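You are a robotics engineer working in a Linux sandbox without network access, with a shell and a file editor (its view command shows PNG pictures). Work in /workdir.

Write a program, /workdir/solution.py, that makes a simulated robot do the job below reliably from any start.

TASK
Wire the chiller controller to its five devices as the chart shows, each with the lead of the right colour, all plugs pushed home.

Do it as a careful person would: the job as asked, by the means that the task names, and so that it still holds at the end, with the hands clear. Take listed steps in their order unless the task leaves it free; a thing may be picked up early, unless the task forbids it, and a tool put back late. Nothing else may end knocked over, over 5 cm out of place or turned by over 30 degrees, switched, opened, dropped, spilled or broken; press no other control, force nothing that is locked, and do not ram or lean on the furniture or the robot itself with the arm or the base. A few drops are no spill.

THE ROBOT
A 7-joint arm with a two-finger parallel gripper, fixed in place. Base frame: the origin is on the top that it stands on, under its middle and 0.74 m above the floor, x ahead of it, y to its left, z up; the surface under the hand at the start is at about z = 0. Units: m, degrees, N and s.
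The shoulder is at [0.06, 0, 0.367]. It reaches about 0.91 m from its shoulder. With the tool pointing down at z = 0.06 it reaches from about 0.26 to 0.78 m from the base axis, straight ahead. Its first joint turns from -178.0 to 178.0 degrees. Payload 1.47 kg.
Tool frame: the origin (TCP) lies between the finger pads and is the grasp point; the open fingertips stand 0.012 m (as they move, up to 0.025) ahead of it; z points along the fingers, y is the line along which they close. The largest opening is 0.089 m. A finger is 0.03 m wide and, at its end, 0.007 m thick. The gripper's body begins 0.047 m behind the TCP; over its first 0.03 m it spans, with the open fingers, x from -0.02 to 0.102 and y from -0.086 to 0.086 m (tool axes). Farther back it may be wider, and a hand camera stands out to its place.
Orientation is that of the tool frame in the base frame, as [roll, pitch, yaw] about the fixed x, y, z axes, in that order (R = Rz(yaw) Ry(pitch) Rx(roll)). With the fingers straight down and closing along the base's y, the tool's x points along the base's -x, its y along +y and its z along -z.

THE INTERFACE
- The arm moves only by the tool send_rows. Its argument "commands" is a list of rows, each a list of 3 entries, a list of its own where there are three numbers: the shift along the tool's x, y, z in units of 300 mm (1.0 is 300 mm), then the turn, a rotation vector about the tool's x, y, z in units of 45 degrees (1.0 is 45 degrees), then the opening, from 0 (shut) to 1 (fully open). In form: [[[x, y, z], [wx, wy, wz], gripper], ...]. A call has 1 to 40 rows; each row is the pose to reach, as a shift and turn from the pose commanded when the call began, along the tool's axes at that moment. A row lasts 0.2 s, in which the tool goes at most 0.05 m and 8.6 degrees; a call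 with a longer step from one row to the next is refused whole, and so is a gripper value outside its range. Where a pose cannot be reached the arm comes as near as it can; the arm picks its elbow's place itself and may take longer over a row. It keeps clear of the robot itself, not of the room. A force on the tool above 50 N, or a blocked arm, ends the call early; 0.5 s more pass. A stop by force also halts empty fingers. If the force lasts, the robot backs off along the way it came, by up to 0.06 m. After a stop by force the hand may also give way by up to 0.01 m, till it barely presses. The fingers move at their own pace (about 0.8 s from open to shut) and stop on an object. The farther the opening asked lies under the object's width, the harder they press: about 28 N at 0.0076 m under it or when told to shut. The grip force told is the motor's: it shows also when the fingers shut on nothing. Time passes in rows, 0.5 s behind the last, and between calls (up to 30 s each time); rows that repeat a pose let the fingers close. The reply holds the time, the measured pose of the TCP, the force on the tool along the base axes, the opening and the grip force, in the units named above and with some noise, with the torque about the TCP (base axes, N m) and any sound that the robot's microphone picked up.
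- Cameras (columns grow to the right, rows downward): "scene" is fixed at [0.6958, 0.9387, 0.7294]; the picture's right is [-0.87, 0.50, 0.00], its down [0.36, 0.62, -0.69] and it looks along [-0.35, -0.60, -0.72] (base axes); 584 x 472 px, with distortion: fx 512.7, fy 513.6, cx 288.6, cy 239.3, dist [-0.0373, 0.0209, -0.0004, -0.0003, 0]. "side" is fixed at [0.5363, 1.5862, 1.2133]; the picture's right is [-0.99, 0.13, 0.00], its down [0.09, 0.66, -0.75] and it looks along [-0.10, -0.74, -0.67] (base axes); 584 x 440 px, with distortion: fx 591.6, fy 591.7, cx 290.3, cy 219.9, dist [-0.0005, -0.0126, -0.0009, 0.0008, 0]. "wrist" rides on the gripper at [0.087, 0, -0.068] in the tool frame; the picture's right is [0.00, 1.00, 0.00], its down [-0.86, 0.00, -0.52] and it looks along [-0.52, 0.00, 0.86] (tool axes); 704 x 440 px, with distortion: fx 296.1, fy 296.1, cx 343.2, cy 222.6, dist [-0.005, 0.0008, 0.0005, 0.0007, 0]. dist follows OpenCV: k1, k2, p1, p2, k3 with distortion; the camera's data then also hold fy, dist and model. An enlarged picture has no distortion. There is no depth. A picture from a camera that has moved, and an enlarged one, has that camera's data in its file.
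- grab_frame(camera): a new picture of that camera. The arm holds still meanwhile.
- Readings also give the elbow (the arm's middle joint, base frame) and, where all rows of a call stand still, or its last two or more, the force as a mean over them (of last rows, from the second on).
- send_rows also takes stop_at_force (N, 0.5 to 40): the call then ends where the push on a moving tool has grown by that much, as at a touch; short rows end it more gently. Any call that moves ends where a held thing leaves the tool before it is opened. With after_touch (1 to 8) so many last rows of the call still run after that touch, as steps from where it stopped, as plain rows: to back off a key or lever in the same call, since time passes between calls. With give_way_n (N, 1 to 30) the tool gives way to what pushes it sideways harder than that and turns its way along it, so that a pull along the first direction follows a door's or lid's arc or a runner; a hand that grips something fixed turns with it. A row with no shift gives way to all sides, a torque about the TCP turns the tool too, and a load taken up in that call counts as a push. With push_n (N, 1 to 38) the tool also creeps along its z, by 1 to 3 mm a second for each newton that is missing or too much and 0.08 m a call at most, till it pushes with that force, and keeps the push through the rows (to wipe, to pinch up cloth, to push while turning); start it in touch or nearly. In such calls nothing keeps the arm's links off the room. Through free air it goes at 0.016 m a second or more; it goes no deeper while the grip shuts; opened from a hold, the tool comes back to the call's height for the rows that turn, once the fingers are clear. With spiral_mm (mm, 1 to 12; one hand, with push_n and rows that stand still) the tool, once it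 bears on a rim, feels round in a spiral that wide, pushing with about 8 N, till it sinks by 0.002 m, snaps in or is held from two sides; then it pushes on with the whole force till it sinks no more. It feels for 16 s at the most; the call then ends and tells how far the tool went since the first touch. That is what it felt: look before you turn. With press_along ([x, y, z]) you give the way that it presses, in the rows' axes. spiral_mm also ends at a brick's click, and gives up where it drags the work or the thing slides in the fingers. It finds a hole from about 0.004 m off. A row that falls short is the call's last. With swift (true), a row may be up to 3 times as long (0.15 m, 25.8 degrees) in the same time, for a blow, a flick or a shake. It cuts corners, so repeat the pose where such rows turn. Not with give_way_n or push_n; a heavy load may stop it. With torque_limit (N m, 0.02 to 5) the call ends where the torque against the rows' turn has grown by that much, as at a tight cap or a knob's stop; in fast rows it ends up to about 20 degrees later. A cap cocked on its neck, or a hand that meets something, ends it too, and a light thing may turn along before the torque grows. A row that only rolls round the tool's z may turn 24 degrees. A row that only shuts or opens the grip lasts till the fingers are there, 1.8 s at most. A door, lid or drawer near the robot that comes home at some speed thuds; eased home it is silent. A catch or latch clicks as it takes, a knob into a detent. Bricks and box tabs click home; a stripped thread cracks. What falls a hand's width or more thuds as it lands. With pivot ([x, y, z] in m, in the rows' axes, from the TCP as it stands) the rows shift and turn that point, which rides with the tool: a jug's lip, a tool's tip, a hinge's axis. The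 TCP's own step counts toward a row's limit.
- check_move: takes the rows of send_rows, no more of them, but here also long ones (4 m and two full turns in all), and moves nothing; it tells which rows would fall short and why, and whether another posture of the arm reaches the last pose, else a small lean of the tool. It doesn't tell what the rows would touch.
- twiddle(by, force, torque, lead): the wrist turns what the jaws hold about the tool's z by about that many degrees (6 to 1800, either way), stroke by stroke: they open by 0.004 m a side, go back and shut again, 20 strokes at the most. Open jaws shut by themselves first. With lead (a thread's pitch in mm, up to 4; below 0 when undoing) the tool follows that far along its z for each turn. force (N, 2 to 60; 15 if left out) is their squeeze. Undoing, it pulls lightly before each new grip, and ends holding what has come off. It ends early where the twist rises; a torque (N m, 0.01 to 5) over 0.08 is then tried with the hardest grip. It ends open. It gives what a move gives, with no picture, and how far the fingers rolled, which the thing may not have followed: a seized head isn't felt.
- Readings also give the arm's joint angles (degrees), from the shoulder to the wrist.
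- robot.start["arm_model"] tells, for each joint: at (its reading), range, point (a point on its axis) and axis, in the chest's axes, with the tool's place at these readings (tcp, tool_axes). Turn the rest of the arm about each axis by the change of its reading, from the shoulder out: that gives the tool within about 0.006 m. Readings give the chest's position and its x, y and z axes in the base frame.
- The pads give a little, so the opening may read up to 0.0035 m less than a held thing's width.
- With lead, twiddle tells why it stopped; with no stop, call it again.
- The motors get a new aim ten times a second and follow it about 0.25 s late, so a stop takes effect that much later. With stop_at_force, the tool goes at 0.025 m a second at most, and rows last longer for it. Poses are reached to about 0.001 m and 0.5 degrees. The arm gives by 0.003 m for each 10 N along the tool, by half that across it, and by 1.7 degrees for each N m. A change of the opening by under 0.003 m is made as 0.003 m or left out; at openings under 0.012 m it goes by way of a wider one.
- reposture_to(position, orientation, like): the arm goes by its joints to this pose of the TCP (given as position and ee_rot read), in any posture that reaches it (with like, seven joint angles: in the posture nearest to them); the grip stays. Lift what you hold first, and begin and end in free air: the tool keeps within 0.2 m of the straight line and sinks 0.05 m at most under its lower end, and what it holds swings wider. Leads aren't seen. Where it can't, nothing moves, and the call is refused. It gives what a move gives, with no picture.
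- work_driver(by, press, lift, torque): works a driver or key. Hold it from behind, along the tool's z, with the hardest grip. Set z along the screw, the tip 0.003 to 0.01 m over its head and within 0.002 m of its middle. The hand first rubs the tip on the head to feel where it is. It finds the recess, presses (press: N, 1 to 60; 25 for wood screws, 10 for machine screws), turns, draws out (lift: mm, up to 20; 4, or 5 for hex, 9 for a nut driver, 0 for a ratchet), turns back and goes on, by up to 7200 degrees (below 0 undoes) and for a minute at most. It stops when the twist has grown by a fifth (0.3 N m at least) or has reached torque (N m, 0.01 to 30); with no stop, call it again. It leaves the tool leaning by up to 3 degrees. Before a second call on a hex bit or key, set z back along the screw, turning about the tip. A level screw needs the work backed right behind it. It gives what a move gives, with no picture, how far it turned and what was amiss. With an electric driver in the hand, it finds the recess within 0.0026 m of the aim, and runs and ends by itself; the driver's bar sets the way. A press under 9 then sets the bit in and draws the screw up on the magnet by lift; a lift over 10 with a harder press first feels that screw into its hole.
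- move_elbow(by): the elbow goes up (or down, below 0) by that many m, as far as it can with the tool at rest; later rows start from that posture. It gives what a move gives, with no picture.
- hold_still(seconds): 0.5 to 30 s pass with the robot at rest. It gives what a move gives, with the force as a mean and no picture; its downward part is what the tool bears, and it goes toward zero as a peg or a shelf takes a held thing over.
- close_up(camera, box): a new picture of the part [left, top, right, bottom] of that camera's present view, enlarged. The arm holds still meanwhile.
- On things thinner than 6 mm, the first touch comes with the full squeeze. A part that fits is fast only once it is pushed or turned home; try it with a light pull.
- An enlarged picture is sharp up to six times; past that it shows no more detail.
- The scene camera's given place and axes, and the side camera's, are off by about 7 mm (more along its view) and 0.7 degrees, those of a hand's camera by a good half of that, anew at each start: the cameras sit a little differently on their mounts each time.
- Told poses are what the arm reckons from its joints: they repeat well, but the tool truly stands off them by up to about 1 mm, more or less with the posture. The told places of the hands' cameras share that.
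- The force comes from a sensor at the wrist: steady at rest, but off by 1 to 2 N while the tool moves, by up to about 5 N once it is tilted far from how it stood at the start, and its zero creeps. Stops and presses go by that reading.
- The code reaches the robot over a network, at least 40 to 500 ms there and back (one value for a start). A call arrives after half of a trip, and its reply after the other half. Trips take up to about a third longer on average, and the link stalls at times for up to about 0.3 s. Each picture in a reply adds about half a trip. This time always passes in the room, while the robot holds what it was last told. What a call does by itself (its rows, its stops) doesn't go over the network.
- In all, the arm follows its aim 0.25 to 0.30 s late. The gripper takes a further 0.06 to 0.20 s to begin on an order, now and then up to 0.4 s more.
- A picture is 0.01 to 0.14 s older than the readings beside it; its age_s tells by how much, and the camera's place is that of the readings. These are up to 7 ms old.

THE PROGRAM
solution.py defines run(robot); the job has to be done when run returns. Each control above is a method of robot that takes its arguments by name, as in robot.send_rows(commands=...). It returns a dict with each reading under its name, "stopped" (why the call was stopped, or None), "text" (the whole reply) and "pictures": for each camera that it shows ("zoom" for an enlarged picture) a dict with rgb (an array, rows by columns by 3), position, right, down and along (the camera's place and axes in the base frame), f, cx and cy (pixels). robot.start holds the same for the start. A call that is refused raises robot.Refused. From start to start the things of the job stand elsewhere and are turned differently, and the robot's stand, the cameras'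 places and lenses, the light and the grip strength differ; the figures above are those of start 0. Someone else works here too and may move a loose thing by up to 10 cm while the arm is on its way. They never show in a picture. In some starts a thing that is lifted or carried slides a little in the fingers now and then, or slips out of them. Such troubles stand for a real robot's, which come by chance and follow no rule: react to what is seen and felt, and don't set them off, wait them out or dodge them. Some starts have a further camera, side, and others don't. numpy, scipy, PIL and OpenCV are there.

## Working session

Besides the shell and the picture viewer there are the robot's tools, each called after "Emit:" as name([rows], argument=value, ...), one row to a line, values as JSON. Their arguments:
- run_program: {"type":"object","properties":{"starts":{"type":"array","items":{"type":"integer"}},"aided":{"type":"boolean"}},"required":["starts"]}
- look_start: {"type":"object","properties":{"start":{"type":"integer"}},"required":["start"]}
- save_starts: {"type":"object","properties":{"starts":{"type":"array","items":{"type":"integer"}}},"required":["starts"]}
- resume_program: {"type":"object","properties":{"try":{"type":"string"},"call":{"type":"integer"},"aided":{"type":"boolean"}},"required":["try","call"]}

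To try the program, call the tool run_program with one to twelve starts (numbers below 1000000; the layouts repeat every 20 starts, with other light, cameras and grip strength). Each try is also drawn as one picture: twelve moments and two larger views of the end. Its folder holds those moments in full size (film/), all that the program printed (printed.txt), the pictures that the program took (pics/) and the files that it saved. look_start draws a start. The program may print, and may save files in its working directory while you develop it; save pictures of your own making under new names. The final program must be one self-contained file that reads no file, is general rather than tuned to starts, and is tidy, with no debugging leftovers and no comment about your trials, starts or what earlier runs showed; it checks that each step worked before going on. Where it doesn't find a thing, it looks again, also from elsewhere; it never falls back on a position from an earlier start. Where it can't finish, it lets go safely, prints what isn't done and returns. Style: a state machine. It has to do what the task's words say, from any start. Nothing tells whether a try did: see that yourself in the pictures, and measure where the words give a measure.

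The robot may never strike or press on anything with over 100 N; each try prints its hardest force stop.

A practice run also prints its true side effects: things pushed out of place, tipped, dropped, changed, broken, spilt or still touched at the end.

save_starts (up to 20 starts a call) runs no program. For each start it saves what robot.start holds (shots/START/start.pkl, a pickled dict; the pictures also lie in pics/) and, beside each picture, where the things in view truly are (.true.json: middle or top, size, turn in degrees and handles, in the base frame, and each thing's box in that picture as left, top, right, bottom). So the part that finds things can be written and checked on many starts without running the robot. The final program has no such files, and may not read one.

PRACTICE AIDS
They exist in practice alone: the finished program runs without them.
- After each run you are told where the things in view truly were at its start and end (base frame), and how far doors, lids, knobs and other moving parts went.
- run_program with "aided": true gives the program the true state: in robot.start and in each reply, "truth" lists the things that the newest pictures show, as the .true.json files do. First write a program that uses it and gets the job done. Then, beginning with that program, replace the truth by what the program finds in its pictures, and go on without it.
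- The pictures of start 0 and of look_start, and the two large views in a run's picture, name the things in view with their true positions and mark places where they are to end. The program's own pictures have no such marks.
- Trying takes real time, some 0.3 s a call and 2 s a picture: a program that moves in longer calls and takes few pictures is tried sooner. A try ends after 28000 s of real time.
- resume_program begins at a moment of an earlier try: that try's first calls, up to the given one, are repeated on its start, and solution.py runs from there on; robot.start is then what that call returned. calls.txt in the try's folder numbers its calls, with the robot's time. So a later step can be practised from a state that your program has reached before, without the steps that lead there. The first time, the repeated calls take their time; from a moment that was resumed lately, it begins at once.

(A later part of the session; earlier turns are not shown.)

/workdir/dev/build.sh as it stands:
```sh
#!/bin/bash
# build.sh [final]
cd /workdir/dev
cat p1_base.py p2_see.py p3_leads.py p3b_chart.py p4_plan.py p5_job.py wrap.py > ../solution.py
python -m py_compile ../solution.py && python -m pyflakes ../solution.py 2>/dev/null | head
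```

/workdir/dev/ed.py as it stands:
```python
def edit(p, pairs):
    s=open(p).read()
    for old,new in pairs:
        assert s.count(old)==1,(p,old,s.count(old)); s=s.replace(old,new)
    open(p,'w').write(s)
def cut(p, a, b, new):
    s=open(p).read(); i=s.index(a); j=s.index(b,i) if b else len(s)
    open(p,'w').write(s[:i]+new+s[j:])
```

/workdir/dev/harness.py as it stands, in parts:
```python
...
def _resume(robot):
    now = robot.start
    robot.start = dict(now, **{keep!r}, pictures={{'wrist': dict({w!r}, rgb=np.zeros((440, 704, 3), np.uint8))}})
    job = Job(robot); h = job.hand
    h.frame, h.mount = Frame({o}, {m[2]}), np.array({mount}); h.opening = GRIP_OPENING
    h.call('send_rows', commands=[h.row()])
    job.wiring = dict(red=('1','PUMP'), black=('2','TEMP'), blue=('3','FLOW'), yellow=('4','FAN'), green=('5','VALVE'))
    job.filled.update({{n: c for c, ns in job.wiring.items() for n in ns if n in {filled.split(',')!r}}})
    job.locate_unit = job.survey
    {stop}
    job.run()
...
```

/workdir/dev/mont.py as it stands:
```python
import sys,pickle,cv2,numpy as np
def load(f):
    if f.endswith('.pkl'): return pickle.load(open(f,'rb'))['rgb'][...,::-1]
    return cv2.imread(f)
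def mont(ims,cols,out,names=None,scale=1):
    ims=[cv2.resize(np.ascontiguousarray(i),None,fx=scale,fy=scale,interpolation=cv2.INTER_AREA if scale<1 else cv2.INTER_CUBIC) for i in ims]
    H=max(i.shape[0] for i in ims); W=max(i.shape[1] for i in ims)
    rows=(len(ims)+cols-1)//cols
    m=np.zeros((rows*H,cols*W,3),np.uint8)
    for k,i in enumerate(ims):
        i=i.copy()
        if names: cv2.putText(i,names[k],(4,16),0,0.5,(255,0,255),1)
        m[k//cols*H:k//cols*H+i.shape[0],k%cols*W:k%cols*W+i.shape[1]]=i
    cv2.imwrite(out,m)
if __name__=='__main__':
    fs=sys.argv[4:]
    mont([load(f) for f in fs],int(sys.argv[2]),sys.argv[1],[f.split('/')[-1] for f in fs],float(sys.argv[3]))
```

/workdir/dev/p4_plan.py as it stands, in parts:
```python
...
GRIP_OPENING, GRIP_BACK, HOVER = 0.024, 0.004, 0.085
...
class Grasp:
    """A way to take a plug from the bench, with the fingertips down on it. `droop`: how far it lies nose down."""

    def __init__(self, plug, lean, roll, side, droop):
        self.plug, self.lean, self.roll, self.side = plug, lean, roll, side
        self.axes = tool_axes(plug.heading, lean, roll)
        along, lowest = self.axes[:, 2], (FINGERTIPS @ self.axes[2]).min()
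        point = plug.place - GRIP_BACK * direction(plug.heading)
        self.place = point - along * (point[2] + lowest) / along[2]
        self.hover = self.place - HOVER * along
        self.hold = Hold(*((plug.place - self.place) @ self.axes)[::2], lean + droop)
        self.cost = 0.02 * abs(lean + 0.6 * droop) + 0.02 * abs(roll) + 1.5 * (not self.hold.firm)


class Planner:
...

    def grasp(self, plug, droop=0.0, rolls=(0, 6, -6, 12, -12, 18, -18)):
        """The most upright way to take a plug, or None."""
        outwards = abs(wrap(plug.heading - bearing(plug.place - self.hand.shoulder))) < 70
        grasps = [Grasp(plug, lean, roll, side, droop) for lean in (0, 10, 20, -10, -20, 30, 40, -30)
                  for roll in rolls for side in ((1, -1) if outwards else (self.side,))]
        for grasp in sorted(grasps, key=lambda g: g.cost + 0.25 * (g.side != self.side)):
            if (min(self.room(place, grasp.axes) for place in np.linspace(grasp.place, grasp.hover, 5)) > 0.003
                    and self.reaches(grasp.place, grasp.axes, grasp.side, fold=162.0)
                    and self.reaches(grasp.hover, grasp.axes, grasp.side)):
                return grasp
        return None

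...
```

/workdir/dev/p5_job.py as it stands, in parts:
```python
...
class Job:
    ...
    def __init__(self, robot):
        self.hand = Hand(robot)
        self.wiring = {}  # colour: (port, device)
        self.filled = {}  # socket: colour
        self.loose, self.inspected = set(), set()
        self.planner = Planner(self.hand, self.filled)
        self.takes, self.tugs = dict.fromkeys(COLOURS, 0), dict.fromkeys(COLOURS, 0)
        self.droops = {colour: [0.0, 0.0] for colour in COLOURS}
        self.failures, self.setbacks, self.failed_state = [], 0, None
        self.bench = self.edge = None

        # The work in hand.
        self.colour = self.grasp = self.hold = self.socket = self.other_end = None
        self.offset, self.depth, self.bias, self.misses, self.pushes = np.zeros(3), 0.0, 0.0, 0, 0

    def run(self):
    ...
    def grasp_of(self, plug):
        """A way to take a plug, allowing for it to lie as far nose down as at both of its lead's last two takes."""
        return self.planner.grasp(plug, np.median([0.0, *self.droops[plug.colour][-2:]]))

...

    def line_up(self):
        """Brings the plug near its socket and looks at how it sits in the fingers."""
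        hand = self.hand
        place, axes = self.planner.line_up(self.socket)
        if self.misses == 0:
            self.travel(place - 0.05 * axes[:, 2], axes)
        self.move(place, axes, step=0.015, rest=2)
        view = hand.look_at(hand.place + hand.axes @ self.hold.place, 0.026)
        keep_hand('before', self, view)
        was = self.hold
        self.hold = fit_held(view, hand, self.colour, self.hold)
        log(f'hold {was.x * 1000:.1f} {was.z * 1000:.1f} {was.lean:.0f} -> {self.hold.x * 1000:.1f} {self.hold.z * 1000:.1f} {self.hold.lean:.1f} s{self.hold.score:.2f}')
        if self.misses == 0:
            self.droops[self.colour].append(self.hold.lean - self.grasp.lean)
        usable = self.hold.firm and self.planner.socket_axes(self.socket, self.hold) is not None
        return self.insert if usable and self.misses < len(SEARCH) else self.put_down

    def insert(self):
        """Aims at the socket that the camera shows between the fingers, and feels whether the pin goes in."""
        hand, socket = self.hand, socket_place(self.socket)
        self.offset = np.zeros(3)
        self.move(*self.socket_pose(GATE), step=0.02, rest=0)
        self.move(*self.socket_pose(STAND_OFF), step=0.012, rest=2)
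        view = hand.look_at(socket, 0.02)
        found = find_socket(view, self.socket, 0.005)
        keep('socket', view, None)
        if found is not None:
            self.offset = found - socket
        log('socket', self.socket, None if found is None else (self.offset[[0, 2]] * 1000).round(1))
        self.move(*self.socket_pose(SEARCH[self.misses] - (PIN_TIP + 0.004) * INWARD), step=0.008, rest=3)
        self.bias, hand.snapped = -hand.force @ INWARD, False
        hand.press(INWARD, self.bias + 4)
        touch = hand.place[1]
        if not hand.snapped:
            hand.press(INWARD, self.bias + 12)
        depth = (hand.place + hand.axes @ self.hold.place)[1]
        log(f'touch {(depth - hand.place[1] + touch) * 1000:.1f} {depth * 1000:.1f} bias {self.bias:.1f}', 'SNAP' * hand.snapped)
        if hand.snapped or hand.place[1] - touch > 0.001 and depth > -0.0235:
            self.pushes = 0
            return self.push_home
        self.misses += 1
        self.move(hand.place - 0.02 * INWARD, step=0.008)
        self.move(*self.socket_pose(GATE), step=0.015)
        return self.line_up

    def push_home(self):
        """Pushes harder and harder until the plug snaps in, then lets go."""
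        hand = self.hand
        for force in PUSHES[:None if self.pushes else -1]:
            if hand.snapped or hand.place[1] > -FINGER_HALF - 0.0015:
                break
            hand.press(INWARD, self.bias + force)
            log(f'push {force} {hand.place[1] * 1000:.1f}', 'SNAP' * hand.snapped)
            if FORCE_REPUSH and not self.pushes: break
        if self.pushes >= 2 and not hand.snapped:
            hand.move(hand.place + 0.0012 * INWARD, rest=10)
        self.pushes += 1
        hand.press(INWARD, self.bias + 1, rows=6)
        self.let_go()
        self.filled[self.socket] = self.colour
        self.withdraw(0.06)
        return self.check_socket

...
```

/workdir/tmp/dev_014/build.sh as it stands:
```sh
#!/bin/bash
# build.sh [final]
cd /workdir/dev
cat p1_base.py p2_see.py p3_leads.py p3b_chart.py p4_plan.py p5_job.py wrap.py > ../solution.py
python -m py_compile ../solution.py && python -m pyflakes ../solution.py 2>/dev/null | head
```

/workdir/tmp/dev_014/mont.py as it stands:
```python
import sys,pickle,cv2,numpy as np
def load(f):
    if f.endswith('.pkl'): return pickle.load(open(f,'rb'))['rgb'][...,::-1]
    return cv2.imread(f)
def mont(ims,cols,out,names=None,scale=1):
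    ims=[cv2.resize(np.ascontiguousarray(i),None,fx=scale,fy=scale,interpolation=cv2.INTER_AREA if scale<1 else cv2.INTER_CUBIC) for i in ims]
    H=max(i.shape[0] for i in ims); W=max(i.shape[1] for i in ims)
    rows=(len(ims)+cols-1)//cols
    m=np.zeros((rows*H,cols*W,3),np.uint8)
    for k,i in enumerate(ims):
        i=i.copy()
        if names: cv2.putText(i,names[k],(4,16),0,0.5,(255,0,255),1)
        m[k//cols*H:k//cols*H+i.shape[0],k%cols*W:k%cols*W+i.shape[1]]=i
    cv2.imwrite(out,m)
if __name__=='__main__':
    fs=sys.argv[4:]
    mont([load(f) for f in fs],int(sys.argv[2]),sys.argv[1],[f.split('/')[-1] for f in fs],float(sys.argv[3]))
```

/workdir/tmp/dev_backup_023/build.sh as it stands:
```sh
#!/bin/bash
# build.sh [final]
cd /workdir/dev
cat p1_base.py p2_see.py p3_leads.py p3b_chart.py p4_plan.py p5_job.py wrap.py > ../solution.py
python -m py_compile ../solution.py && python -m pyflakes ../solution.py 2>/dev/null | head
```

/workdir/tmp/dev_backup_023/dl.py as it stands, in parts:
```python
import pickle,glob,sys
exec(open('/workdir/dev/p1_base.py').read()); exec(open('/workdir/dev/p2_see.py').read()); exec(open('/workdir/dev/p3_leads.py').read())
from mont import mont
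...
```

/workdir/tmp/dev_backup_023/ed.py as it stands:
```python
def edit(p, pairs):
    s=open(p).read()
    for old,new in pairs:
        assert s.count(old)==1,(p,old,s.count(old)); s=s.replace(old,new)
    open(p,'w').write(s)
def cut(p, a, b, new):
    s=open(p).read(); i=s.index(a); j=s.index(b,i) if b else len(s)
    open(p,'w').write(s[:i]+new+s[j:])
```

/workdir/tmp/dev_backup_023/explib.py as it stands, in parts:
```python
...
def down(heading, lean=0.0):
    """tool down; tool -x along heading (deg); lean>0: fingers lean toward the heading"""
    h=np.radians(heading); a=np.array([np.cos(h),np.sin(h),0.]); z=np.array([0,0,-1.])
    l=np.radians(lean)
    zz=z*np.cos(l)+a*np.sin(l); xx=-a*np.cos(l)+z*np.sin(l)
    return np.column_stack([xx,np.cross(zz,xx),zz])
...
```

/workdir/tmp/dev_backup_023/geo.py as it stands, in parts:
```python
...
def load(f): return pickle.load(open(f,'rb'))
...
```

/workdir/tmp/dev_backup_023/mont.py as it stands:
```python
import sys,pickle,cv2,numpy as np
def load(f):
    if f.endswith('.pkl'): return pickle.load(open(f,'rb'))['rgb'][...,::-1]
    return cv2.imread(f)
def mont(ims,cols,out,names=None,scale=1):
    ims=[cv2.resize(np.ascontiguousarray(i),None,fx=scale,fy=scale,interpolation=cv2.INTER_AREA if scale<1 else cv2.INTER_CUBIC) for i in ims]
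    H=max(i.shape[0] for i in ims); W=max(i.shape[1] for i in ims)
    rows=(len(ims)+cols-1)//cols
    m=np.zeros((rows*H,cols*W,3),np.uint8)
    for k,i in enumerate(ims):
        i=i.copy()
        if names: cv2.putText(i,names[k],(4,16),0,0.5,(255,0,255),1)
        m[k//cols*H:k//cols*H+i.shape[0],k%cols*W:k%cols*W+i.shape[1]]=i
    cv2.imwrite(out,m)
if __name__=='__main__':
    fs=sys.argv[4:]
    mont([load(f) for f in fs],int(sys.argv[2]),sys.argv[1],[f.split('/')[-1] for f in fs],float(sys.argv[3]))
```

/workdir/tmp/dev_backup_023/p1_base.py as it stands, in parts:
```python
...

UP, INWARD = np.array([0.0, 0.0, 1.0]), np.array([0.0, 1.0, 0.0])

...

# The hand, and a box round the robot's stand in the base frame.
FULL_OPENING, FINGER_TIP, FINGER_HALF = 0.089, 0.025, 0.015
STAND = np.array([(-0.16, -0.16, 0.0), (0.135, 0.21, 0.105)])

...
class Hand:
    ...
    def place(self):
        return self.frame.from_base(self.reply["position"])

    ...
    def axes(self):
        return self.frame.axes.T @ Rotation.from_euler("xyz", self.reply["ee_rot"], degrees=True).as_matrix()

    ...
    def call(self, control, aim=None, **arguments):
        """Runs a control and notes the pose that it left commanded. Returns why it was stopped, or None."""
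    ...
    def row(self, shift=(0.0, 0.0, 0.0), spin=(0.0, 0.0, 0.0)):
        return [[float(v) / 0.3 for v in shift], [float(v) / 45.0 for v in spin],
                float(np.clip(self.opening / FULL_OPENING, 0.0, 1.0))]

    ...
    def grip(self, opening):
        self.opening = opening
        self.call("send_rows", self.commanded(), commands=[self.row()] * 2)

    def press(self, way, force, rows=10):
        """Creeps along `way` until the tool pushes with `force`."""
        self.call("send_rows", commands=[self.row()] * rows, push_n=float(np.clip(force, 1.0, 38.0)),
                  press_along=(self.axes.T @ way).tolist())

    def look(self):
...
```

Emit:
resume_program(try="025_start117", call=198)

```text
start 117: the program ran to its end; ended at 778 s after 177 calls; force stops 0; side effects: none; picture: runs/030_start117/film.png
truly, at the start (base frame, m): red lead middle [0.424, 0.224, 0.003]; red plug middle [0.58, 0.372, 0.007], turned 150.0 degrees; red plug middle [0.243, 0.101, 0.007], turned 38.0 degrees; blue lead middle [0.397, 0.417, 0.003]; blue plug middle [0.573, 0.548, 0.007], turned 126.0 degrees; blue plug middle [0.221, 0.285, 0.007], turned -53.0 degrees; black lead middle [0.511, 0.257, 0.004]; black plug middle [0.649, 0.427, 0.011], turned -37.0 degrees; black plug middle [0.364, 0.094, 0.007], turned 140.0 degrees; green lead middle [0.54, 0.37, 0.003]; green plug middle [0.73, 0.48, 0.007], turned -58.0 degrees; green plug middle [0.351, 0.26, 0.007], turned 129.0 degrees; yellow lead middle [0.405, 0.227, 0.006]; yellow plug middle [0.518, 0.415, 0.007], turned -28.0 degrees; yellow plug middle [0.266, 0.058, 0.007], turned 135.0 degrees
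truly, at the end (base frame, m): red lead middle [0.6, 0.444, 0.018]; red plug middle [0.749, 0.446, 0.04], turned 44.0 degrees; red plug middle [0.597, 0.294, 0.04], turned 46.0 degrees; blue lead middle [0.525, 0.377, 0.019]; blue plug middle [0.541, 0.237, 0.04], turned 42.0 degrees; blue plug middle [0.662, 0.359, 0.04], turned 91.0 degrees; black lead middle [0.419, 0.266, 0.018]; black plug middle [0.569, 0.266, 0.04], turned -123.0 degrees; black plug middle [0.429, 0.126, 0.04], turned -140.0 degrees; green lead middle [0.352, 0.207, 0.021]; green plug middle [0.484, 0.181, 0.04], turned -138.0 degrees; green plug middle [0.376, 0.073, 0.04], turned -133.0 degrees; yellow lead middle [0.348, 0.175, 0.024]; yellow plug middle [0.512, 0.209, 0.04], turned 33.0 degrees; yellow plug middle [0.316, 0.013, 0.04], turned 46.0 degrees
All five leads are wired and pushed home.
```

```bash
cd /workdir; R=$(ls -d runs/*_start117 | tail -1); echo $R; grep -A11 "^tug " $R/log.txt | cut -c1-200; grep "^STATE\|^TROUBLE\|^slacken" $R/log.txt | sed 's/STATE //' | head -60 | tr '\n' ' '
python dev/harness.py PUMP,2,TEMP,4,FAN,3,FLOW,5,VALVE "pass"
```

```text
runs/030_start117
tug green at [ -79. -137.] to [ 130. -233.] h171 swing 0 way 0.21 lean 0 0
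  #11 repo 0  t440.3 p[ -75.  -138.1  109. ] F[-0.3 -0.1  0.3] w24.5/0.1 J[  19   42   24   99  -23   44 -162] 
  #12 send 4  t442.0 p[ -74.7 -137.6   64.6] F[-0.4 -0.1  0.2] w24.5/0.1 J[  20   47   22   98  -26   40 -160] 
  #13 send 13 {'stop_at_force': 3} t445.4 p[ -75.2 -138.1   25.4] F[-0.4  0.1  0.7] w24.5/0.3 J[  22   52   20   96  -28   36 -159] ['stopped in row 12: the force on the tool changed by as much as was
  #14 send 2  t447.0 p[ -75.2 -138.1   25.3] F[-0.6  0.   0.3] w4.1/27.6 J[  22   52   20   96  -28   36 -159] 
gap 0.4 w 4.1
  #15 send 16 {'stop_at_force': 6} t451.1 p[ -44.  -151.5   91.2] F[-0.3 -0.1  0. ] w4.1/27.5 J[  18   40   25  107  -25   38 -158] 
  #16 send 37 {'stop_at_force': 6} t459.8 p[ 130.6 -233.3   99.9] F[-0.4 -0.1  0.4] w4.1/28.0 J[  15   15   33  147  -23   22 -147] 
  #17 send 16 {'stop_at_force': 4} t463.9 p[ 130.3 -233.2   28.3] F[-0.4 -0.2  0.3] w4.1/28.1 J[  30   29   15  143  -38   12 -135] 
  #18 send 2  t465.6 p[ 130.4 -233.3   28.3] F[-0.4  0.1  0.5] w24.1/0.1 J[  30   29   15  143  -38   11 -135] 
  #19 send 6  t467.6 p[ 131.3 -233.5  112.6] F[-0.7  0.   0.3] w24.1/0.1 J[  14   12   36  147  -18   23 -150] 
STATE survey
survey tug survey pick lay_out line_up insert push_home check_socket survey pick line_up insert push_home check_socket survey pick lay_out line_up insert push_home check_socket survey pick line_up insert push_home check_socket survey inspect check_socket survey inspect check_socket survey inspect check_socket survey inspect check_socket survey inspect check_socket survey inspect check_socket survey inspect check_socket survey inspect check_socket survey inspect check_socket survey inspect check_socket survey inspect 
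```

Emit:
resume_program(try="025_start117", call=459)

```text
start 117: the program ran to its end; ended at 1399 s after 238 calls; force stops 5, the hardest at 64 N; side effects: none; picture: runs/031_start117/film.png
truly, at the start (base frame, m): red lead middle [0.424, 0.224, 0.003]; red plug middle [0.58, 0.372, 0.007], turned 150.0 degrees; red plug middle [0.243, 0.101, 0.007], turned 38.0 degrees; blue lead middle [0.397, 0.417, 0.003]; blue plug middle [0.573, 0.548, 0.007], turned 126.0 degrees; blue plug middle [0.221, 0.285, 0.007], turned -53.0 degrees; black lead middle [0.511, 0.257, 0.004]; black plug middle [0.649, 0.427, 0.011], turned -37.0 degrees; black plug middle [0.364, 0.094, 0.007], turned 140.0 degrees; green lead middle [0.54, 0.37, 0.003]; green plug middle [0.73, 0.48, 0.007], turned -58.0 degrees; green plug middle [0.351, 0.26, 0.007], turned 129.0 degrees; yellow lead middle [0.405, 0.227, 0.006]; yellow plug middle [0.518, 0.415, 0.007], turned -28.0 degrees; yellow plug middle [0.266, 0.058, 0.007], turned 135.0 degrees
truly, at the end (base frame, m): red lead middle [0.585, 0.404, 0.022]; red plug middle [0.749, 0.446, 0.039], turned 42.0 degrees; red plug middle [0.596, 0.296, 0.039], turned -147.0 degrees; blue lead middle [0.525, 0.364, 0.021]; blue plug middle [0.54, 0.238, 0.04], turned 41.0 degrees; blue plug middle [0.662, 0.359, 0.04], turned 52.0 degrees; black lead middle [0.42, 0.267, 0.016]; black plug middle [0.569, 0.266, 0.039], turned -60.0 degrees; black plug middle [0.429, 0.126, 0.04], turned -141.0 degrees; green lead middle [0.353, 0.206, 0.021]; green plug middle [0.376, 0.073, 0.04], turned -136.0 degrees; green plug middle [0.484, 0.181, 0.04], turned -136.0 degrees; yellow lead middle [0.348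, 0.176, 0.024]; yellow plug middle [0.512, 0.209, 0.04], turned 33.0 degrees; yellow plug middle [0.316, 0.013, 0.04], turned 47.0 degrees
Not done: the red lead is not pushed home at 1
```

```bash
cd /workdir; R=$(ls -d runs/*_start117 | tail -1); echo $R; grep "^hold\|^lean\|^TROUBLE\|^put down\|^tug\|^touch\|^slacken" $R/log.txt; cp tmp/sol_final_a.py solution.py
```

```text
runs/031_start117
lean 0 0 1
hold -4.0 22.1 0 -> -5.8 23.1 -17.2 s0.87
put down [-110.  -80.]
lean 0 0 1
hold -4.0 18.0 0 -> 1.1 9.8 -29.1 s0.82
put down [-70. -90.]
lean 10 0 1
hold -3.9 21.2 10 -> -0.5 17.4 -7.7 s0.91
touch -20.9 -19.0 bias 0.8 
```

```bash
cd /workdir; R=runs/031_start117; awk '/^lean 10/{f=1} f' $R/log.txt | grep -v "^saved\|close_up" | sed "s/'press_along': \[[^]]*\]//; s/J\[[^]]*\]//" | cut -c1-150 | head -130
```

```text
lean 10 0 1
  #45 send 4  t997.8 p[-71.9 -94.6  66.7] F[-0.3 -0.4  0.6] w24.5/0.1  
  #46 send 13 {'stop_at_force': 3} t1001.1 p[-70.5 -88.3  27.7] F[-0.1 -0.8  1.4] w24.5/0.1  ['stopped in row 13: the force on the tool changed by as 
  #47 send 2  t1002.8 p[-70.6 -88.4  27.8] F[-0.4 -1.   0.9] w13.3/27.5  
gap 0.4 w 13.3
  #48 send 2  t1004.0 p[-70.8 -90.6  38.9] F[-0.4 -0.6  0.2] w13.3/28.1  
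  #49 send 16 {'stop_at_force': 4} t1008.0 p[ -73.9 -102.8  110.5] F[-0.6 -0.6  0.2] w13.3/28.2  
STATE line_up
  #50 repo 0  t1010.0 p[-180.2 -128.7  133.1] F[-0.4  0.1  0.2] w13.3/27.7  
  #51 send 6  t1012.1 p[-180.  -128.6   83.1] F[-0.6 -0.5  0.5] w13.3/27.7  
hold -3.9 21.2 10 -> -0.5 17.4 -7.7 s0.91
STATE insert
  #53 send 6  t1016.6 p[-79.9 -63.6  87.3] F[-0.6 -0.7  0.6] w13.3/28.3  
  #54 send 6  t1019.5 p[-79.9 -41.3  57. ] F[-0.6 -0.8  0.3] w13.3/27.6  
socket 1 [-0.2  0.2]
  #56 send 5  t1022.7 p[-80.3 -27.   57.9] F[-0.7 -0.8  0.7] w13.3/27.8  
  #57 send 10 {'push_n': 4.763257529683976, } t1025.6 p[-79.5 -19.1  56.9] F[ 2.7 -4.7  0.3] w13.3/27.6  
  #58 send 10 {'push_n': 12.763257529683976, } t1028.5 p[-79.7 -17.1  56.9] F[  5.3 -12.8   3.3] w13.3/28.1  
touch -20.9 -19.0 bias 0.8 
STATE push_home
  #59 send 10 {'push_n': 17.763257529683976, } t1031.4 p[-79.7 -17.1  56.9] F[  6.1 -17.5   4.2] w13.6/27.8  
push 17 -17.1 
  #60 send 10 {'push_n': 22.763257529683976, } t1034.2 p[-79.7 -17.1  56.9] F[ 10.3 -22.8   6.9] w13.6/28.1  
push 22 -17.1 
  #61 send 10 {'push_n': 27.763257529683976, } t1037.0 p[-79.7 -17.1  56.9] F[ 12.4 -27.8   9.3] w13.6/27.9  
push 27 -17.1 
  #62 send 10 {'push_n': 32.763257529683976, } t1039.9 p[-79.8 -17.2  56.9] F[ 13.6 -33.    9.3] w13.6/28.0  
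push 32 -17.2 
  #63 send 6 {'push_n': 1.7632575296839763, } t1042.0 p[-79.8 -17.2  56.8] F[ 0.9 -0.8 -1.2] w13.6/28.1  
  #64 send 2  t1043.4 p[-80.2 -16.9  58.2] F[-1.1 -0.8  1. ] w24.5/0.1  
  #65 send 5  t1045.2 p[-80.6  -9.3 119.2] F[-0.6 -0.7  0.6] w24.5/0.1  
STATE check_socket
seated 1 -19.7 s0.79
STATE push_again
  #67 send 4  t1047.4 p[-80.4 -51.1 110.3] F[-0.8 -0.6  1. ] w24.5/0.1  
  #68 send 15 {'stop_at_force': 4} t1051.2 p[-79.9 -51.4  60.6] F[-0.6 -0.6  0.6] w24.5/0.0  
  #69 send 2  t1052.9 p[-79.9 -51.6  60.6] F[-0.7 -1.   0.8] w8.2/28.0  
again w 8.2
STATE push_home
  #70 send 10 {'push_n': 17.48752552978423, } t1055.8 p[-81.  -51.1  59. ] F[  3.2 -17.4   3.5] w8.2/28.2  
push 17 -51.1 
  #71 send 10 {'push_n': 22.48752552978423, } t1058.6 p[-81.2 -50.7  58.7] F[  3.2 -22.4   3.2] w8.2/27.8  
push 22 -50.7 
  #72 send 10 {'push_n': 27.48752552978423, } t1061.5 p[-81.5 -50.   57.8] F[  0.9 -26.9   1.7] w8.2/28.0  
push 27 -50.0 
  #73 send 10 {'push_n': 32.48752552978423, } t1064.3 p[-81.7 -49.1  57.3] F[  0.1 -32.4   0.7] w8.5/27.4  
push 32 -49.1 
  #74 send 10 {'push_n': 37.48752552978423, } t1067.7 p[-81.8 -48.4  57. ] F[ 0.5 -1.6  2.3] w8.5/27.6  ['stopped in row 10: the arm was blocked; the 
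push 37 -48.4 
  #75 send 6 {'push_n': 1.4875255297842271, } t1069.8 p[-81.8 -48.5  57.1] F[ 0.4 -1.4  2.6] w8.5/27.7  
  #76 send 2  t1071.4 p[-82.2 -48.3  56.7] F[-0.6 -0.6  0.6] w24.5/0.1  
  #77 send 4  t1073.1 p[-82.6 -44.6 116.1] F[-0.7 -0.6  0.7] w24.5/0.0  
STATE check_socket
seated 1 -20.9 s0.81
STATE push_again
  #79 send 2  t1074.9 p[-80.8 -52.6 108.7] F[-0.8 -0.5  0.6] w24.5/0.0  
  #80 send 15 {'stop_at_force': 4} t1078.7 p[-80.  -52.5  58.5] F[-0.6 -0.6  0.8] w24.5/0.1  
  #81 send 2  t1080.6 p[-80.  -52.6  58.7] F[-0.5 -0.8  0.8] w7.5/27.7  
again w 7.5
STATE push_home
  #82 send 10 {'push_n': 17.650192475739253, } t1083.4 p[-80.7 -51.9  57.5] F[  2.3 -16.9   2.8] w7.5/28.0  
push 17 -51.9 
  #83 send 10 {'push_n': 22.650192475739253, } t1086.3 p[-81.  -51.5  57.1] F[  2.3 -22.6   2.1] w7.5/27.3  
push 22 -51.5 
  #84 send 10 {'push_n': 27.650192475739253, } t1089.1 p[-81.1 -51.1  56.3] F[  2.5 -27.6   1.5] w7.5/27.5  
push 27 -51.1 
  #85 send 10 {'push_n': 32.65019247573925, } t1092.0 p[-81.1 -49.7  55.2] F[  1.6 -32.6   1. ] w8.2/28.1  
push 32 -49.7 
  #86 send 10 {'push_n': 37.65019247573925, } t1095.3 p[-81.1 -48.3  55.1] F[-0.2 -2.1  1.3] w8.5/28.2  ['stopped in row 10: the arm was blocked; the 
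push 37 -48.3 
  #87 send 11  t1098.3 p[-81.  -48.4  55.5] F[ 0.1 -3.2  1.7] w8.5/27.8  
  #88 send 6 {'push_n': 1.6501924757392525, } t1100.4 p[-80.9 -48.5  55.4] F[ 0.4 -2.1  3.3] w8.5/28.3  
  #89 send 2  t1102.0 p[-80.6 -48.7  54.7] F[-0.6 -0.6  0.8] w24.1/0.1  
  #90 send 4  t1103.6 p[-81.3 -45.8 114.3] F[-0.7 -0.6  0.3] w24.1/0.1  
STATE check_socket
seated 1 -20.9 s0.80
STATE push_again
  #92 send 2  t1105.5 p[-80.2 -53.4 109.4] F[-0.8 -0.6  0.7] w24.1/0.1  
  #93 send 15 {'stop_at_force': 4} t1109.3 p[-80.4 -53.6  58.3] F[-0.6 -0.6  0.8] w24.1/0.1  
  #94 send 2  t1110.9 p[-80.3 -53.5  58.5] F[-0.4 -0.8  0.9] w7.5/27.9  
again w 7.5
STATE push_home
  #95 send 10 {'push_n': 17.52294927981651, } t1113.7 p[-80.8 -52.9  57.5] F[  1.9 -17.3   2. ] w7.5/28.3  
push 17 -52.9 
  #96 send 10 {'push_n': 22.52294927981651, } t1116.6 p[-81.2 -52.6  57.2] F[  1.9 -23.    1.9] w7.5/27.8  
push 22 -52.6 
  #97 send 10 {'push_n': 27.52294927981651, } t1119.4 p[-81.8 -52.   56.2] F[  2.  -27.4   1.8] w7.5/27.7  
push 27 -52.0 
  #98 send 10 {'push_n': 32.52294927981651, } t1122.2 p[-81.8 -50.9  55.4] F[  2.  -32.1   0.6] w7.5/27.8  
push 32 -50.9 
  #99 send 10 {'push_n': 37.52294927981651, } t1125.6 p[-81.6 -48.3  55.1] F[ 0.4 -1.   1.9] w8.5/28.0  ['stopped in row 10: the arm was blocked; the 
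push 37 -48.3 
  #100 send 11  t1128.6 p[-81.4 -48.4  55.4] F[-0.  -3.1  1.8] w8.5/27.9  
  #101 send 6 {'push_n': 1.5229492798165096, } t1130.6 p[-81.3 -48.5  55.4] F[ 0.6 -1.6  3.3] w8.5/28.1  
  #102 send 2  t1132.3 p[-81.6 -49.   54.8] F[-1.  -0.4  0.5] w24.1/0.0  
  #103 send 4  t1134.0 p[-83.  -46.5 114.4] F[-1.  -0.4  0.6] w24.1/0.0  
STATE check_socket
seated 1 -20.6 s0.81
STATE push_again
  #105 send 2  t1135.9 p[-81.1 -53.2 108.7] F[-0.9 -0.5  0.5] w24.1/0.1  
  #106 send 15 {'stop_at_force': 4} t1139.7 p[-80.6 -53.2  58.4] F[-0.8 -0.5  0.7] w24.1/0.0  
  #107 send 2  t1141.6 p[-80.6 -53.2  58.5] F[-0.9 -0.1  0.4] w7.5/28.1  
again w 7.5
STATE push_home
  #108 send 10 {'push_n': 17.310666038576006, } t1144.4 p[-81.3 -52.4  57.8] F[  2.  -17.5   2.3] w7.5/27.9  
push 17 -52.4 
  #109 send 10 {'push_n': 22.310666038576006, } t1147.2 p[-81.6 -52.   57. ] F[  2.7 -22.1   2.7] w7.5/27.7  
push 22 -52.0 
  #110 send 10 {'push_n': 27.310666038576006, } t1150.1 p[-81.9 -51.6  56.6] F[  2.3 -27.2   2.4] w7.5/28.2  
push 27 -51.6 
  #111 send 10 {'push_n': 32.310666038576, } t1153.0 p[-81.7 -50.2  55.6] F[  1.6 -32.2   0.6] w8.2/28.2  
push 32 -50.2 
  #112 send 10 {'push_n': 37.310666038576, } t1156.3 p[-81.6 -48.   55.5] F[ 0.1 -1.   1.8] w8.5/27.5  ['stopped in row 10: the arm was blocked; the c
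push 37 -48.0 
  #113 send 11  t1159.4 p[-81.5 -48.   55.8] F[-0.2 -3.3  1.8] w8.5/27.6  
  #114 send 6 {'push_n': 1.310666038576005, } t1161.5 p[-81.5 -48.2  55.8] F[ 1.6 -1.1  3.8] w8.5/27.4  
  #115 send 2  t1163.5 p[-81.4 -48.3  55.8] F[-1.1 -0.6  0.7] w24.1/0.1  
  #116 send 4  t1165.2 p[-82.7 -45.3 115. ] F[-0.9 -0.2  0.5] w24.1/0.1  
STATE check_socket
seated 1 -20.3 s0.80
STATE push_again
  #118 send 2  t1167.1 p[-79.9 -53.8 108.4] F[-0.9 -0.6  0.5] w24.1/0.1  
  #119 send 15 {'stop_at_force': 4} t1170.9 p[-80.  -52.5  58.2] F[-1.1 -0.4  0.5] w24.1/0.0  
  #120 send 2  t1172.8 p[-80.1 -52.4  58.4] F[-1.5 -0.1  0.8] w7.5/28.0  
again w 7.5
STATE push_home
  #121 send 10 {'push_n': 17.437880427948393, } t1175.6 p[-80.8 -51.8  57.5] F[  1.9 -17.2   2.7] w7.5/28.1  
push 17 -51.8 
  #122 send 10 {'push_n': 22.437880427948393, } t1178.4 p[-81.1 -51.5  56.7] F[  0.8 -22.4   1.4] w7.5/27.5  
push 22 -51.5 
```

```bash
cd /workdir; R=runs/031_start117; python dev/mont.py tmp/m.png 4 0.6 $(ls $R/k*_before.jpg $R/k*_socket.jpg; ls $R/k*_seated.jpg | head -4)
```

```text
(no output)
```

View /workdir/tmp/m.png

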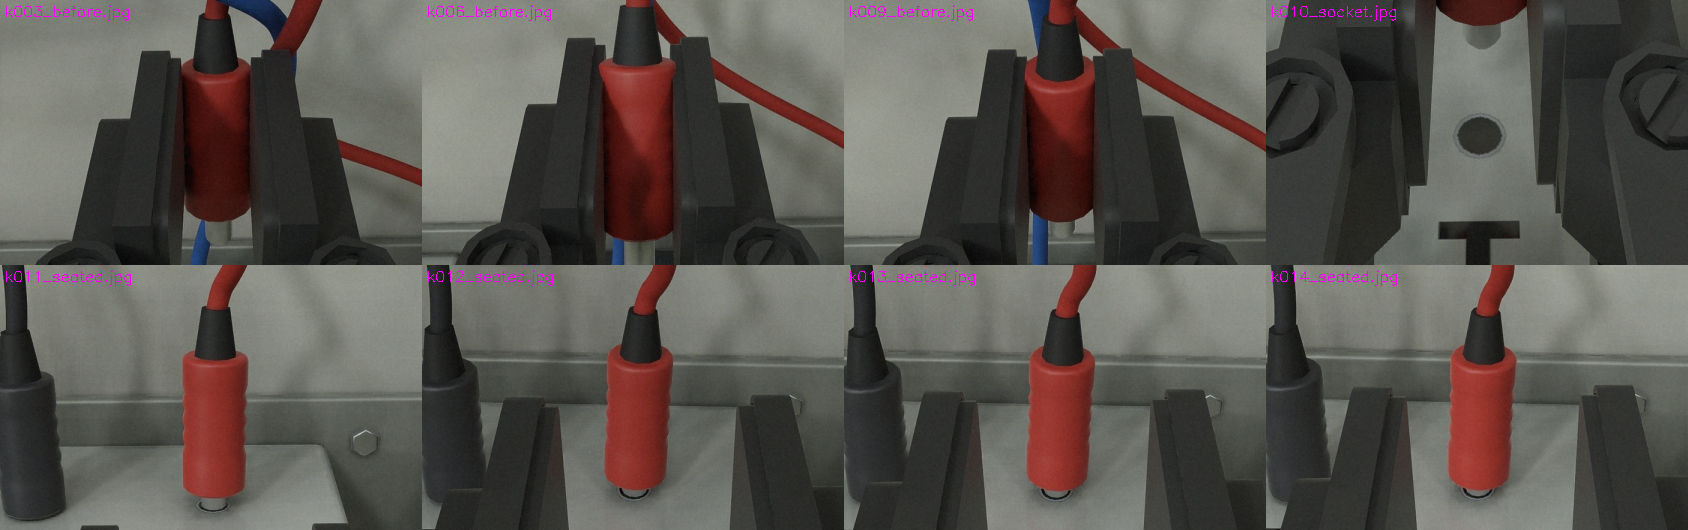

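```bash
cd /workdir; python - <<'E'
exec(open('dev/ed.py').read())
edit('dev/p1_base.py',[
('''    def press(self, way, force, rows=10):
        """Creeps along `way` until the tool pushes with `force`."""
        self.call("send_rows", commands=[self.row()] * rows, push_n=float(np.clip(force, 1.0, 38.0)),
                  press_along=(self.axes.T @ way).tolist())
''','''    def press(self, force, shift=(0.0, 0.0, 0.0), rows=10):
        """Creeps towards the panel until the tool pushes with `force`, and moves sideways by `shift` meanwhile."""
        self.call("send_rows", commands=[self.row(self.axes.T @ shift)] * rows,
                  push_n=float(np.clip(force, 1.0, 38.0)), press_along=(self.axes.T @ INWARD).tolist())
'''),
('''STAND = np.array''','''GIVE = np.array([0.00015, 0.00015, 0.0003])  # m for each N, along the tool's axes
STAND = np.array'''),
("# The hand, and a box round the robot's stand in the base frame.","# The hand, how it gives under a load, and a box round the robot's stand in the base frame."),
])
edit('dev/p5_job.py',[
("        self.offset, self.depth, self.bias, self.misses, self.pushes = np.zeros(3), 0.0, 0.0, 0, 0\n",
 "        self.offset, self.line, self.bias, self.eased = np.zeros((4, 3))\n        self.depth, self.misses, self.pushes = 0.0, 0, 0\n"),
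('''        self.bias, hand.snapped = -hand.force @ INWARD, False
        hand.press(INWARD, self.bias + 4)
        touch = hand.place[1]
        if not hand.snapped:
            hand.press(INWARD, self.bias + 12)
''','''        self.begin_push()
        self.push(4)
        touch, self.line = hand.place[1], hand.place
        if not hand.snapped:
            hand.press(12 - self.bias[1])
'''),
("bias {self.bias:.1f}","bias {self.bias}"),
("            hand.press(INWARD, self.bias + force)\n","            self.push(force)\n"),
("        hand.press(INWARD, self.bias + 1, rows=6)\n","        hand.press(1 - self.bias[1], -self.eased, rows=6)\n"),
('''        self.bias, hand.snapped = -hand.force @ INWARD, False
        hand.grip(0.0)''','''        self.begin_push()
        hand.grip(0.0)'''),
('''    def line_up(self):''','''    def begin_push(self):
        """Notes the line to push along, and what the force sensor reads with no load."""
        hand = self.hand
        self.line, self.bias, self.eased, hand.snapped = hand.place, hand.force, np.zeros(3), False

    def push(self, force):
        """Pushes the plug in, and makes up for the arm's bending, which would cock it in its socket."""
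        hand = self.hand
        strain = hand.axes @ (GIVE * (hand.axes.T @ ((hand.force - self.bias) * ACROSS)))
        shift = np.clip(self.line - hand.place + strain, -0.002, 0.002) * ACROSS
        self.eased = self.eased + shift
        log('ease', (shift * 1000).round(1))
        hand.press(force - self.bias[1], shift)

    def line_up(self):'''),
])
edit('dev/p1_base.py',[("UP, INWARD = np.array([0.0, 0.0, 1.0]), np.array([0.0, 1.0, 0.0])","UP, INWARD, ACROSS = np.array([(0.0, 0.0, 1.0), (0.0, 1.0, 0.0), (1.0, 0.0, 1.0)])")])
edit('dev/harness.py',[("h.opening = GRIP_OPENING","h.opening = 0.0 if now['grip_force'] > 10 else GRIP_OPENING")])
E
grep -n "self.bias" dev/p5_job.py; wc -l runs/031_start117/calls.txt; sed -n '508,512p' runs/031_start117/calls.txt
python dev/harness.py PUMP,2,TEMP,4,FAN,3,FLOW,5,VALVE "job.locate_unit = job.insert; job.socket, job.colour, job.hold = '1', 'red', Hold(-.0005, .0174, -7.7); job.survey = lambda: None"
```

```text
42:        self.offset, self.line, self.bias, self.eased = np.zeros((4, 3))
414:        self.line, self.bias, self.eased, hand.snapped = hand.place, hand.force, np.zeros(3), False
419:        strain = hand.axes @ (GIVE * (hand.axes.T @ ((hand.force - self.bias) * ACROSS)))
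423:        hand.press(force - self.bias[1], shift)
459:            hand.press(12 - self.bias[1])
461:        log(f'touch {(depth - hand.place[1] + touch) * 1000:.1f} {depth * 1000:.1f} bias {self.bias}', 'SNAP' * hand.snapped)
482:        hand.press(1 - self.bias[1], -self.eased, rows=6)
697 runs/031_start117/calls.txt
508 1008.0 s send_rows
509 1010.0 s reposture_to
510 1012.1 s send_rows
511 1012.4 s close_up
512 1016.6 s send_rows
```

Emit:
resume_program(try="031_start117", call=510)

```text
start 117: the program ran to its end; ended at 1068 s after 26 calls; force stops 0; side effects: none; picture: runs/032_start117/film.png
truly, at the start (base frame, m): red lead middle [0.424, 0.224, 0.003]; red plug middle [0.58, 0.372, 0.007], turned 150.0 degrees; red plug middle [0.243, 0.101, 0.007], turned 38.0 degrees; blue lead middle [0.397, 0.417, 0.003]; blue plug middle [0.573, 0.548, 0.007], turned 126.0 degrees; blue plug middle [0.221, 0.285, 0.007], turned -53.0 degrees; black lead middle [0.511, 0.257, 0.004]; black plug middle [0.649, 0.427, 0.011], turned -37.0 degrees; black plug middle [0.364, 0.094, 0.007], turned 140.0 degrees; green lead middle [0.54, 0.37, 0.003]; green plug middle [0.73, 0.48, 0.007], turned -58.0 degrees; green plug middle [0.351, 0.26, 0.007], turned 129.0 degrees; yellow lead middle [0.405, 0.227, 0.006]; yellow plug middle [0.518, 0.415, 0.007], turned -28.0 degrees; yellow plug middle [0.266, 0.058, 0.007], turned 135.0 degrees
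truly, at the end (base frame, m): red lead middle [0.586, 0.404, 0.023]; red plug middle [0.748, 0.446, 0.039], turned 42.0 degrees; red plug middle [0.597, 0.295, 0.039], turned 68.0 degrees; blue lead middle [0.526, 0.364, 0.023]; blue plug middle [0.54, 0.238, 0.04], turned 42.0 degrees; blue plug middle [0.662, 0.359, 0.04], turned 48.0 degrees; black lead middle [0.42, 0.267, 0.016]; black plug middle [0.569, 0.266, 0.039], turned -60.0 degrees; black plug middle [0.429, 0.126, 0.04], turned -141.0 degrees; green lead middle [0.353, 0.206, 0.021]; green plug middle [0.376, 0.073, 0.04], turned -136.0 degrees; green plug middle [0.484, 0.181, 0.04], turned -136.0 degrees; yellow lead middle [0.348, 0.176, 0.024]; yellow plug middle [0.512, 0.209, 0.04], turned 33.0 degrees; yellow plug middle [0.316, 0.013, 0.04], turned 47.0 degrees; wiring chart middle [0.811, 0.082, 0.133], turned -134.0 degrees
```

```bash
cd /workdir; cp tmp/sol_final_a.py solution.py; cat > dev/pl.sh <<'E'
grep -v "^saved\|close_up\|^push " $1/log.txt | sed -E "s/'press_along': \[[^]]*\]//; s/J\[[^]]*\]//; s/([0-9]\.[0-9])[0-9]{5,}/\1/" | cut -c1-150
E
R=$(ls -d runs/*_start117 | tail -1); echo $R; bash dev/pl.sh $R | head -70
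```

```text
runs/032_start117
  #1 send 1  t1013.1 p[-180.1 -128.9   83.2] F[-0.4 -0.4  0.4] w13.3/27.3  
STATE insert
  #2 send 6  t1016.0 p[-79.9 -64.2  87.4] F[-1.  -1.3  0.7] w13.3/28.0  
  #3 send 6  t1018.9 p[-80.1 -41.4  57.1] F[-0.8 -0.5  0.6] w13.3/27.6  
socket 1 [-0.4  0.2]
  #5 send 5  t1022.0 p[-80.4 -27.3  58.4] F[-0.6 -0.8  0.4] w13.3/28.2  
ease [0. 0. 0.]
  #6 send 10 {'push_n': 4.6, } t1024.8 p[-79.6 -19.3  57.2] F[ 0.8 -4.  -0.1] w13.6/27.6  
  #7 send 10 {'push_n': 12.6, } t1027.7 p[-79.6 -17.1  57.2] F[  4.2 -12.7   2.6] w13.6/27.4  
touch -21.2 -19.0 bias [-0.8276 -0.6289  0.58  ] 
STATE push_home
ease [ 0.6 -0.   0.5]
  #8 send 10 {'push_n': 17.6, } t1030.5 p[-79.6 -17.1  57.2] F[  6.2 -18.5   3.4] w13.6/27.8  
ease [ 0.8 -0.   0.5]
  #9 send 10 {'push_n': 22.6, } t1033.3 p[-79.5 -17.2  57.2] F[  4.5 -22.8   2.7] w13.6/27.8  
ease [ 0.6 -0.   0.7]
  #10 send 10 {'push_n': 27.6, } t1036.2 p[-79.4 -17.3  57.3] F[  2.5 -27.4   1.6] w13.6/27.9  
ease [ 0.4 -0.   0.3]
  #11 send 10 {'push_n': 32.6, } t1039.1 p[-79.3 -17.4  57.3] F[  5.7 -33.2   4.8] w13.6/27.6  
  #12 send 6 {'push_n': 1.6, } t1041.2 p[-79.7 -17.3  57.1] F[ 2.9 -2.1  0.1] w13.6/27.3  
  #13 send 2  t1042.7 p[-80.9 -17.1  58.2] F[-1.  -1.1  1.2] w24.5/0.0  
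  #14 send 5  t1044.5 p[-81.8  -8.9 119. ] F[-0.8 -0.4  0.7] w24.5/0.0  
STATE check_socket
seated 1 -19.7 s0.79
STATE push_again
  #16 send 4  t1046.7 p[-80.8 -51.5 110.3] F[-0.7 -0.7  0.9] w24.5/0.0  
  #17 send 15 {'stop_at_force': 4} t1050.6 p[-81.1 -51.6  60.6] F[-0.6 -0.6  0.9] w24.5/0.0  
  #18 send 2  t1052.2 p[-81.2 -52.1  60.3] F[ 0.4 -1.1  0.8] w8.2/27.9  
again w 8.2
STATE push_home
ease [0.2 0.  0.3]
  #19 send 10 {'push_n': 17.3, } t1055.0 p[-81.6 -51.6  59.7] F[  2.3 -17.3   2.3] w8.2/28.5  
ease [ 0.9 -0.   1.4]
  #20 send 10 {'push_n': 22.3, } t1057.9 p[-81.4 -51.4  59.8] F[  1.3 -22.1   1.4] w8.2/27.9  
ease [ 0.6 -0.   1. ]
  #21 send 10 {'push_n': 27.3, } t1060.8 p[-80.5 -47.5  60.5] F[  2.3 -27.5   1.6] w8.2/28.0  ['heard: snap']
  #22 send 6 {'push_n': 1.3, } t1062.9 p[-80.8 -48.3  59.9] F[ 1.8 -2.5  1.8] w8.2/27.9  
  #23 send 2  t1064.5 p[-81.4 -47.   59.8] F[-0.6 -0.6  0.5] w23.5/0.0  
  #24 send 4  t1066.2 p[-81.6 -45.9 119.6] F[-0.6 -0.6  0.4] w23.5/0.1  
STATE check_socket
seated 1 -16.7 s0.81
  #26 send 3  t1068.2 p[-82.  -44.6 149.8] F[-0.6 -0.4  0.7] w23.5/0.1  
STATE <lambda>
```

```bash
cd /workdir; python - <<'E'
exec(open('dev/ed.py').read())
edit('dev/p4_plan.py',[
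('''    """A way to take a plug from the bench, with the fingertips down on it. `droop`: how far it lies nose down."""

    def __init__(self, plug, lean, roll, side, droop):''','''    """A way to take a plug from the bench, with the fingertips down on it. It is expected to `tilt` when lifted."""

    def __init__(self, plug, lean, roll, side, tilt):'''),
('''[::2], lean + droop)
        self.cost = 0.02 * abs(lean + 0.6 * droop) + 0.02''','''[::2], lean + tilt)
        self.cost = 0.02 * abs(self.hold.lean) + 0.02'''),
("def grasp(self, plug, droop=0.0,","def grasp(self, plug, tilt=0.0,"),
("side, droop) for","side, tilt) for"),
])
edit('dev/p5_job.py',[
("self.droops = {","self.tilts = {"),
('''allowing for it to lie as far nose down as at both of its lead's last two takes."""''','''allowing for a tilt in the fingers that spoilt both of its lead's last holds."""'''),
("*self.droops[plug.colour]","*self.tilts[plug.colour]"),
('''        if self.misses == 0:
            self.droops[self.colour].append(self.hold.lean - self.grasp.lean)
''','''        self.tilts[self.colour].append(0.0 if self.hold.firm else self.hold.lean - self.grasp.lean)
'''),
])
E
bash dev/build.sh; grep -n droop solution.py
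```

```text
(no output)
```

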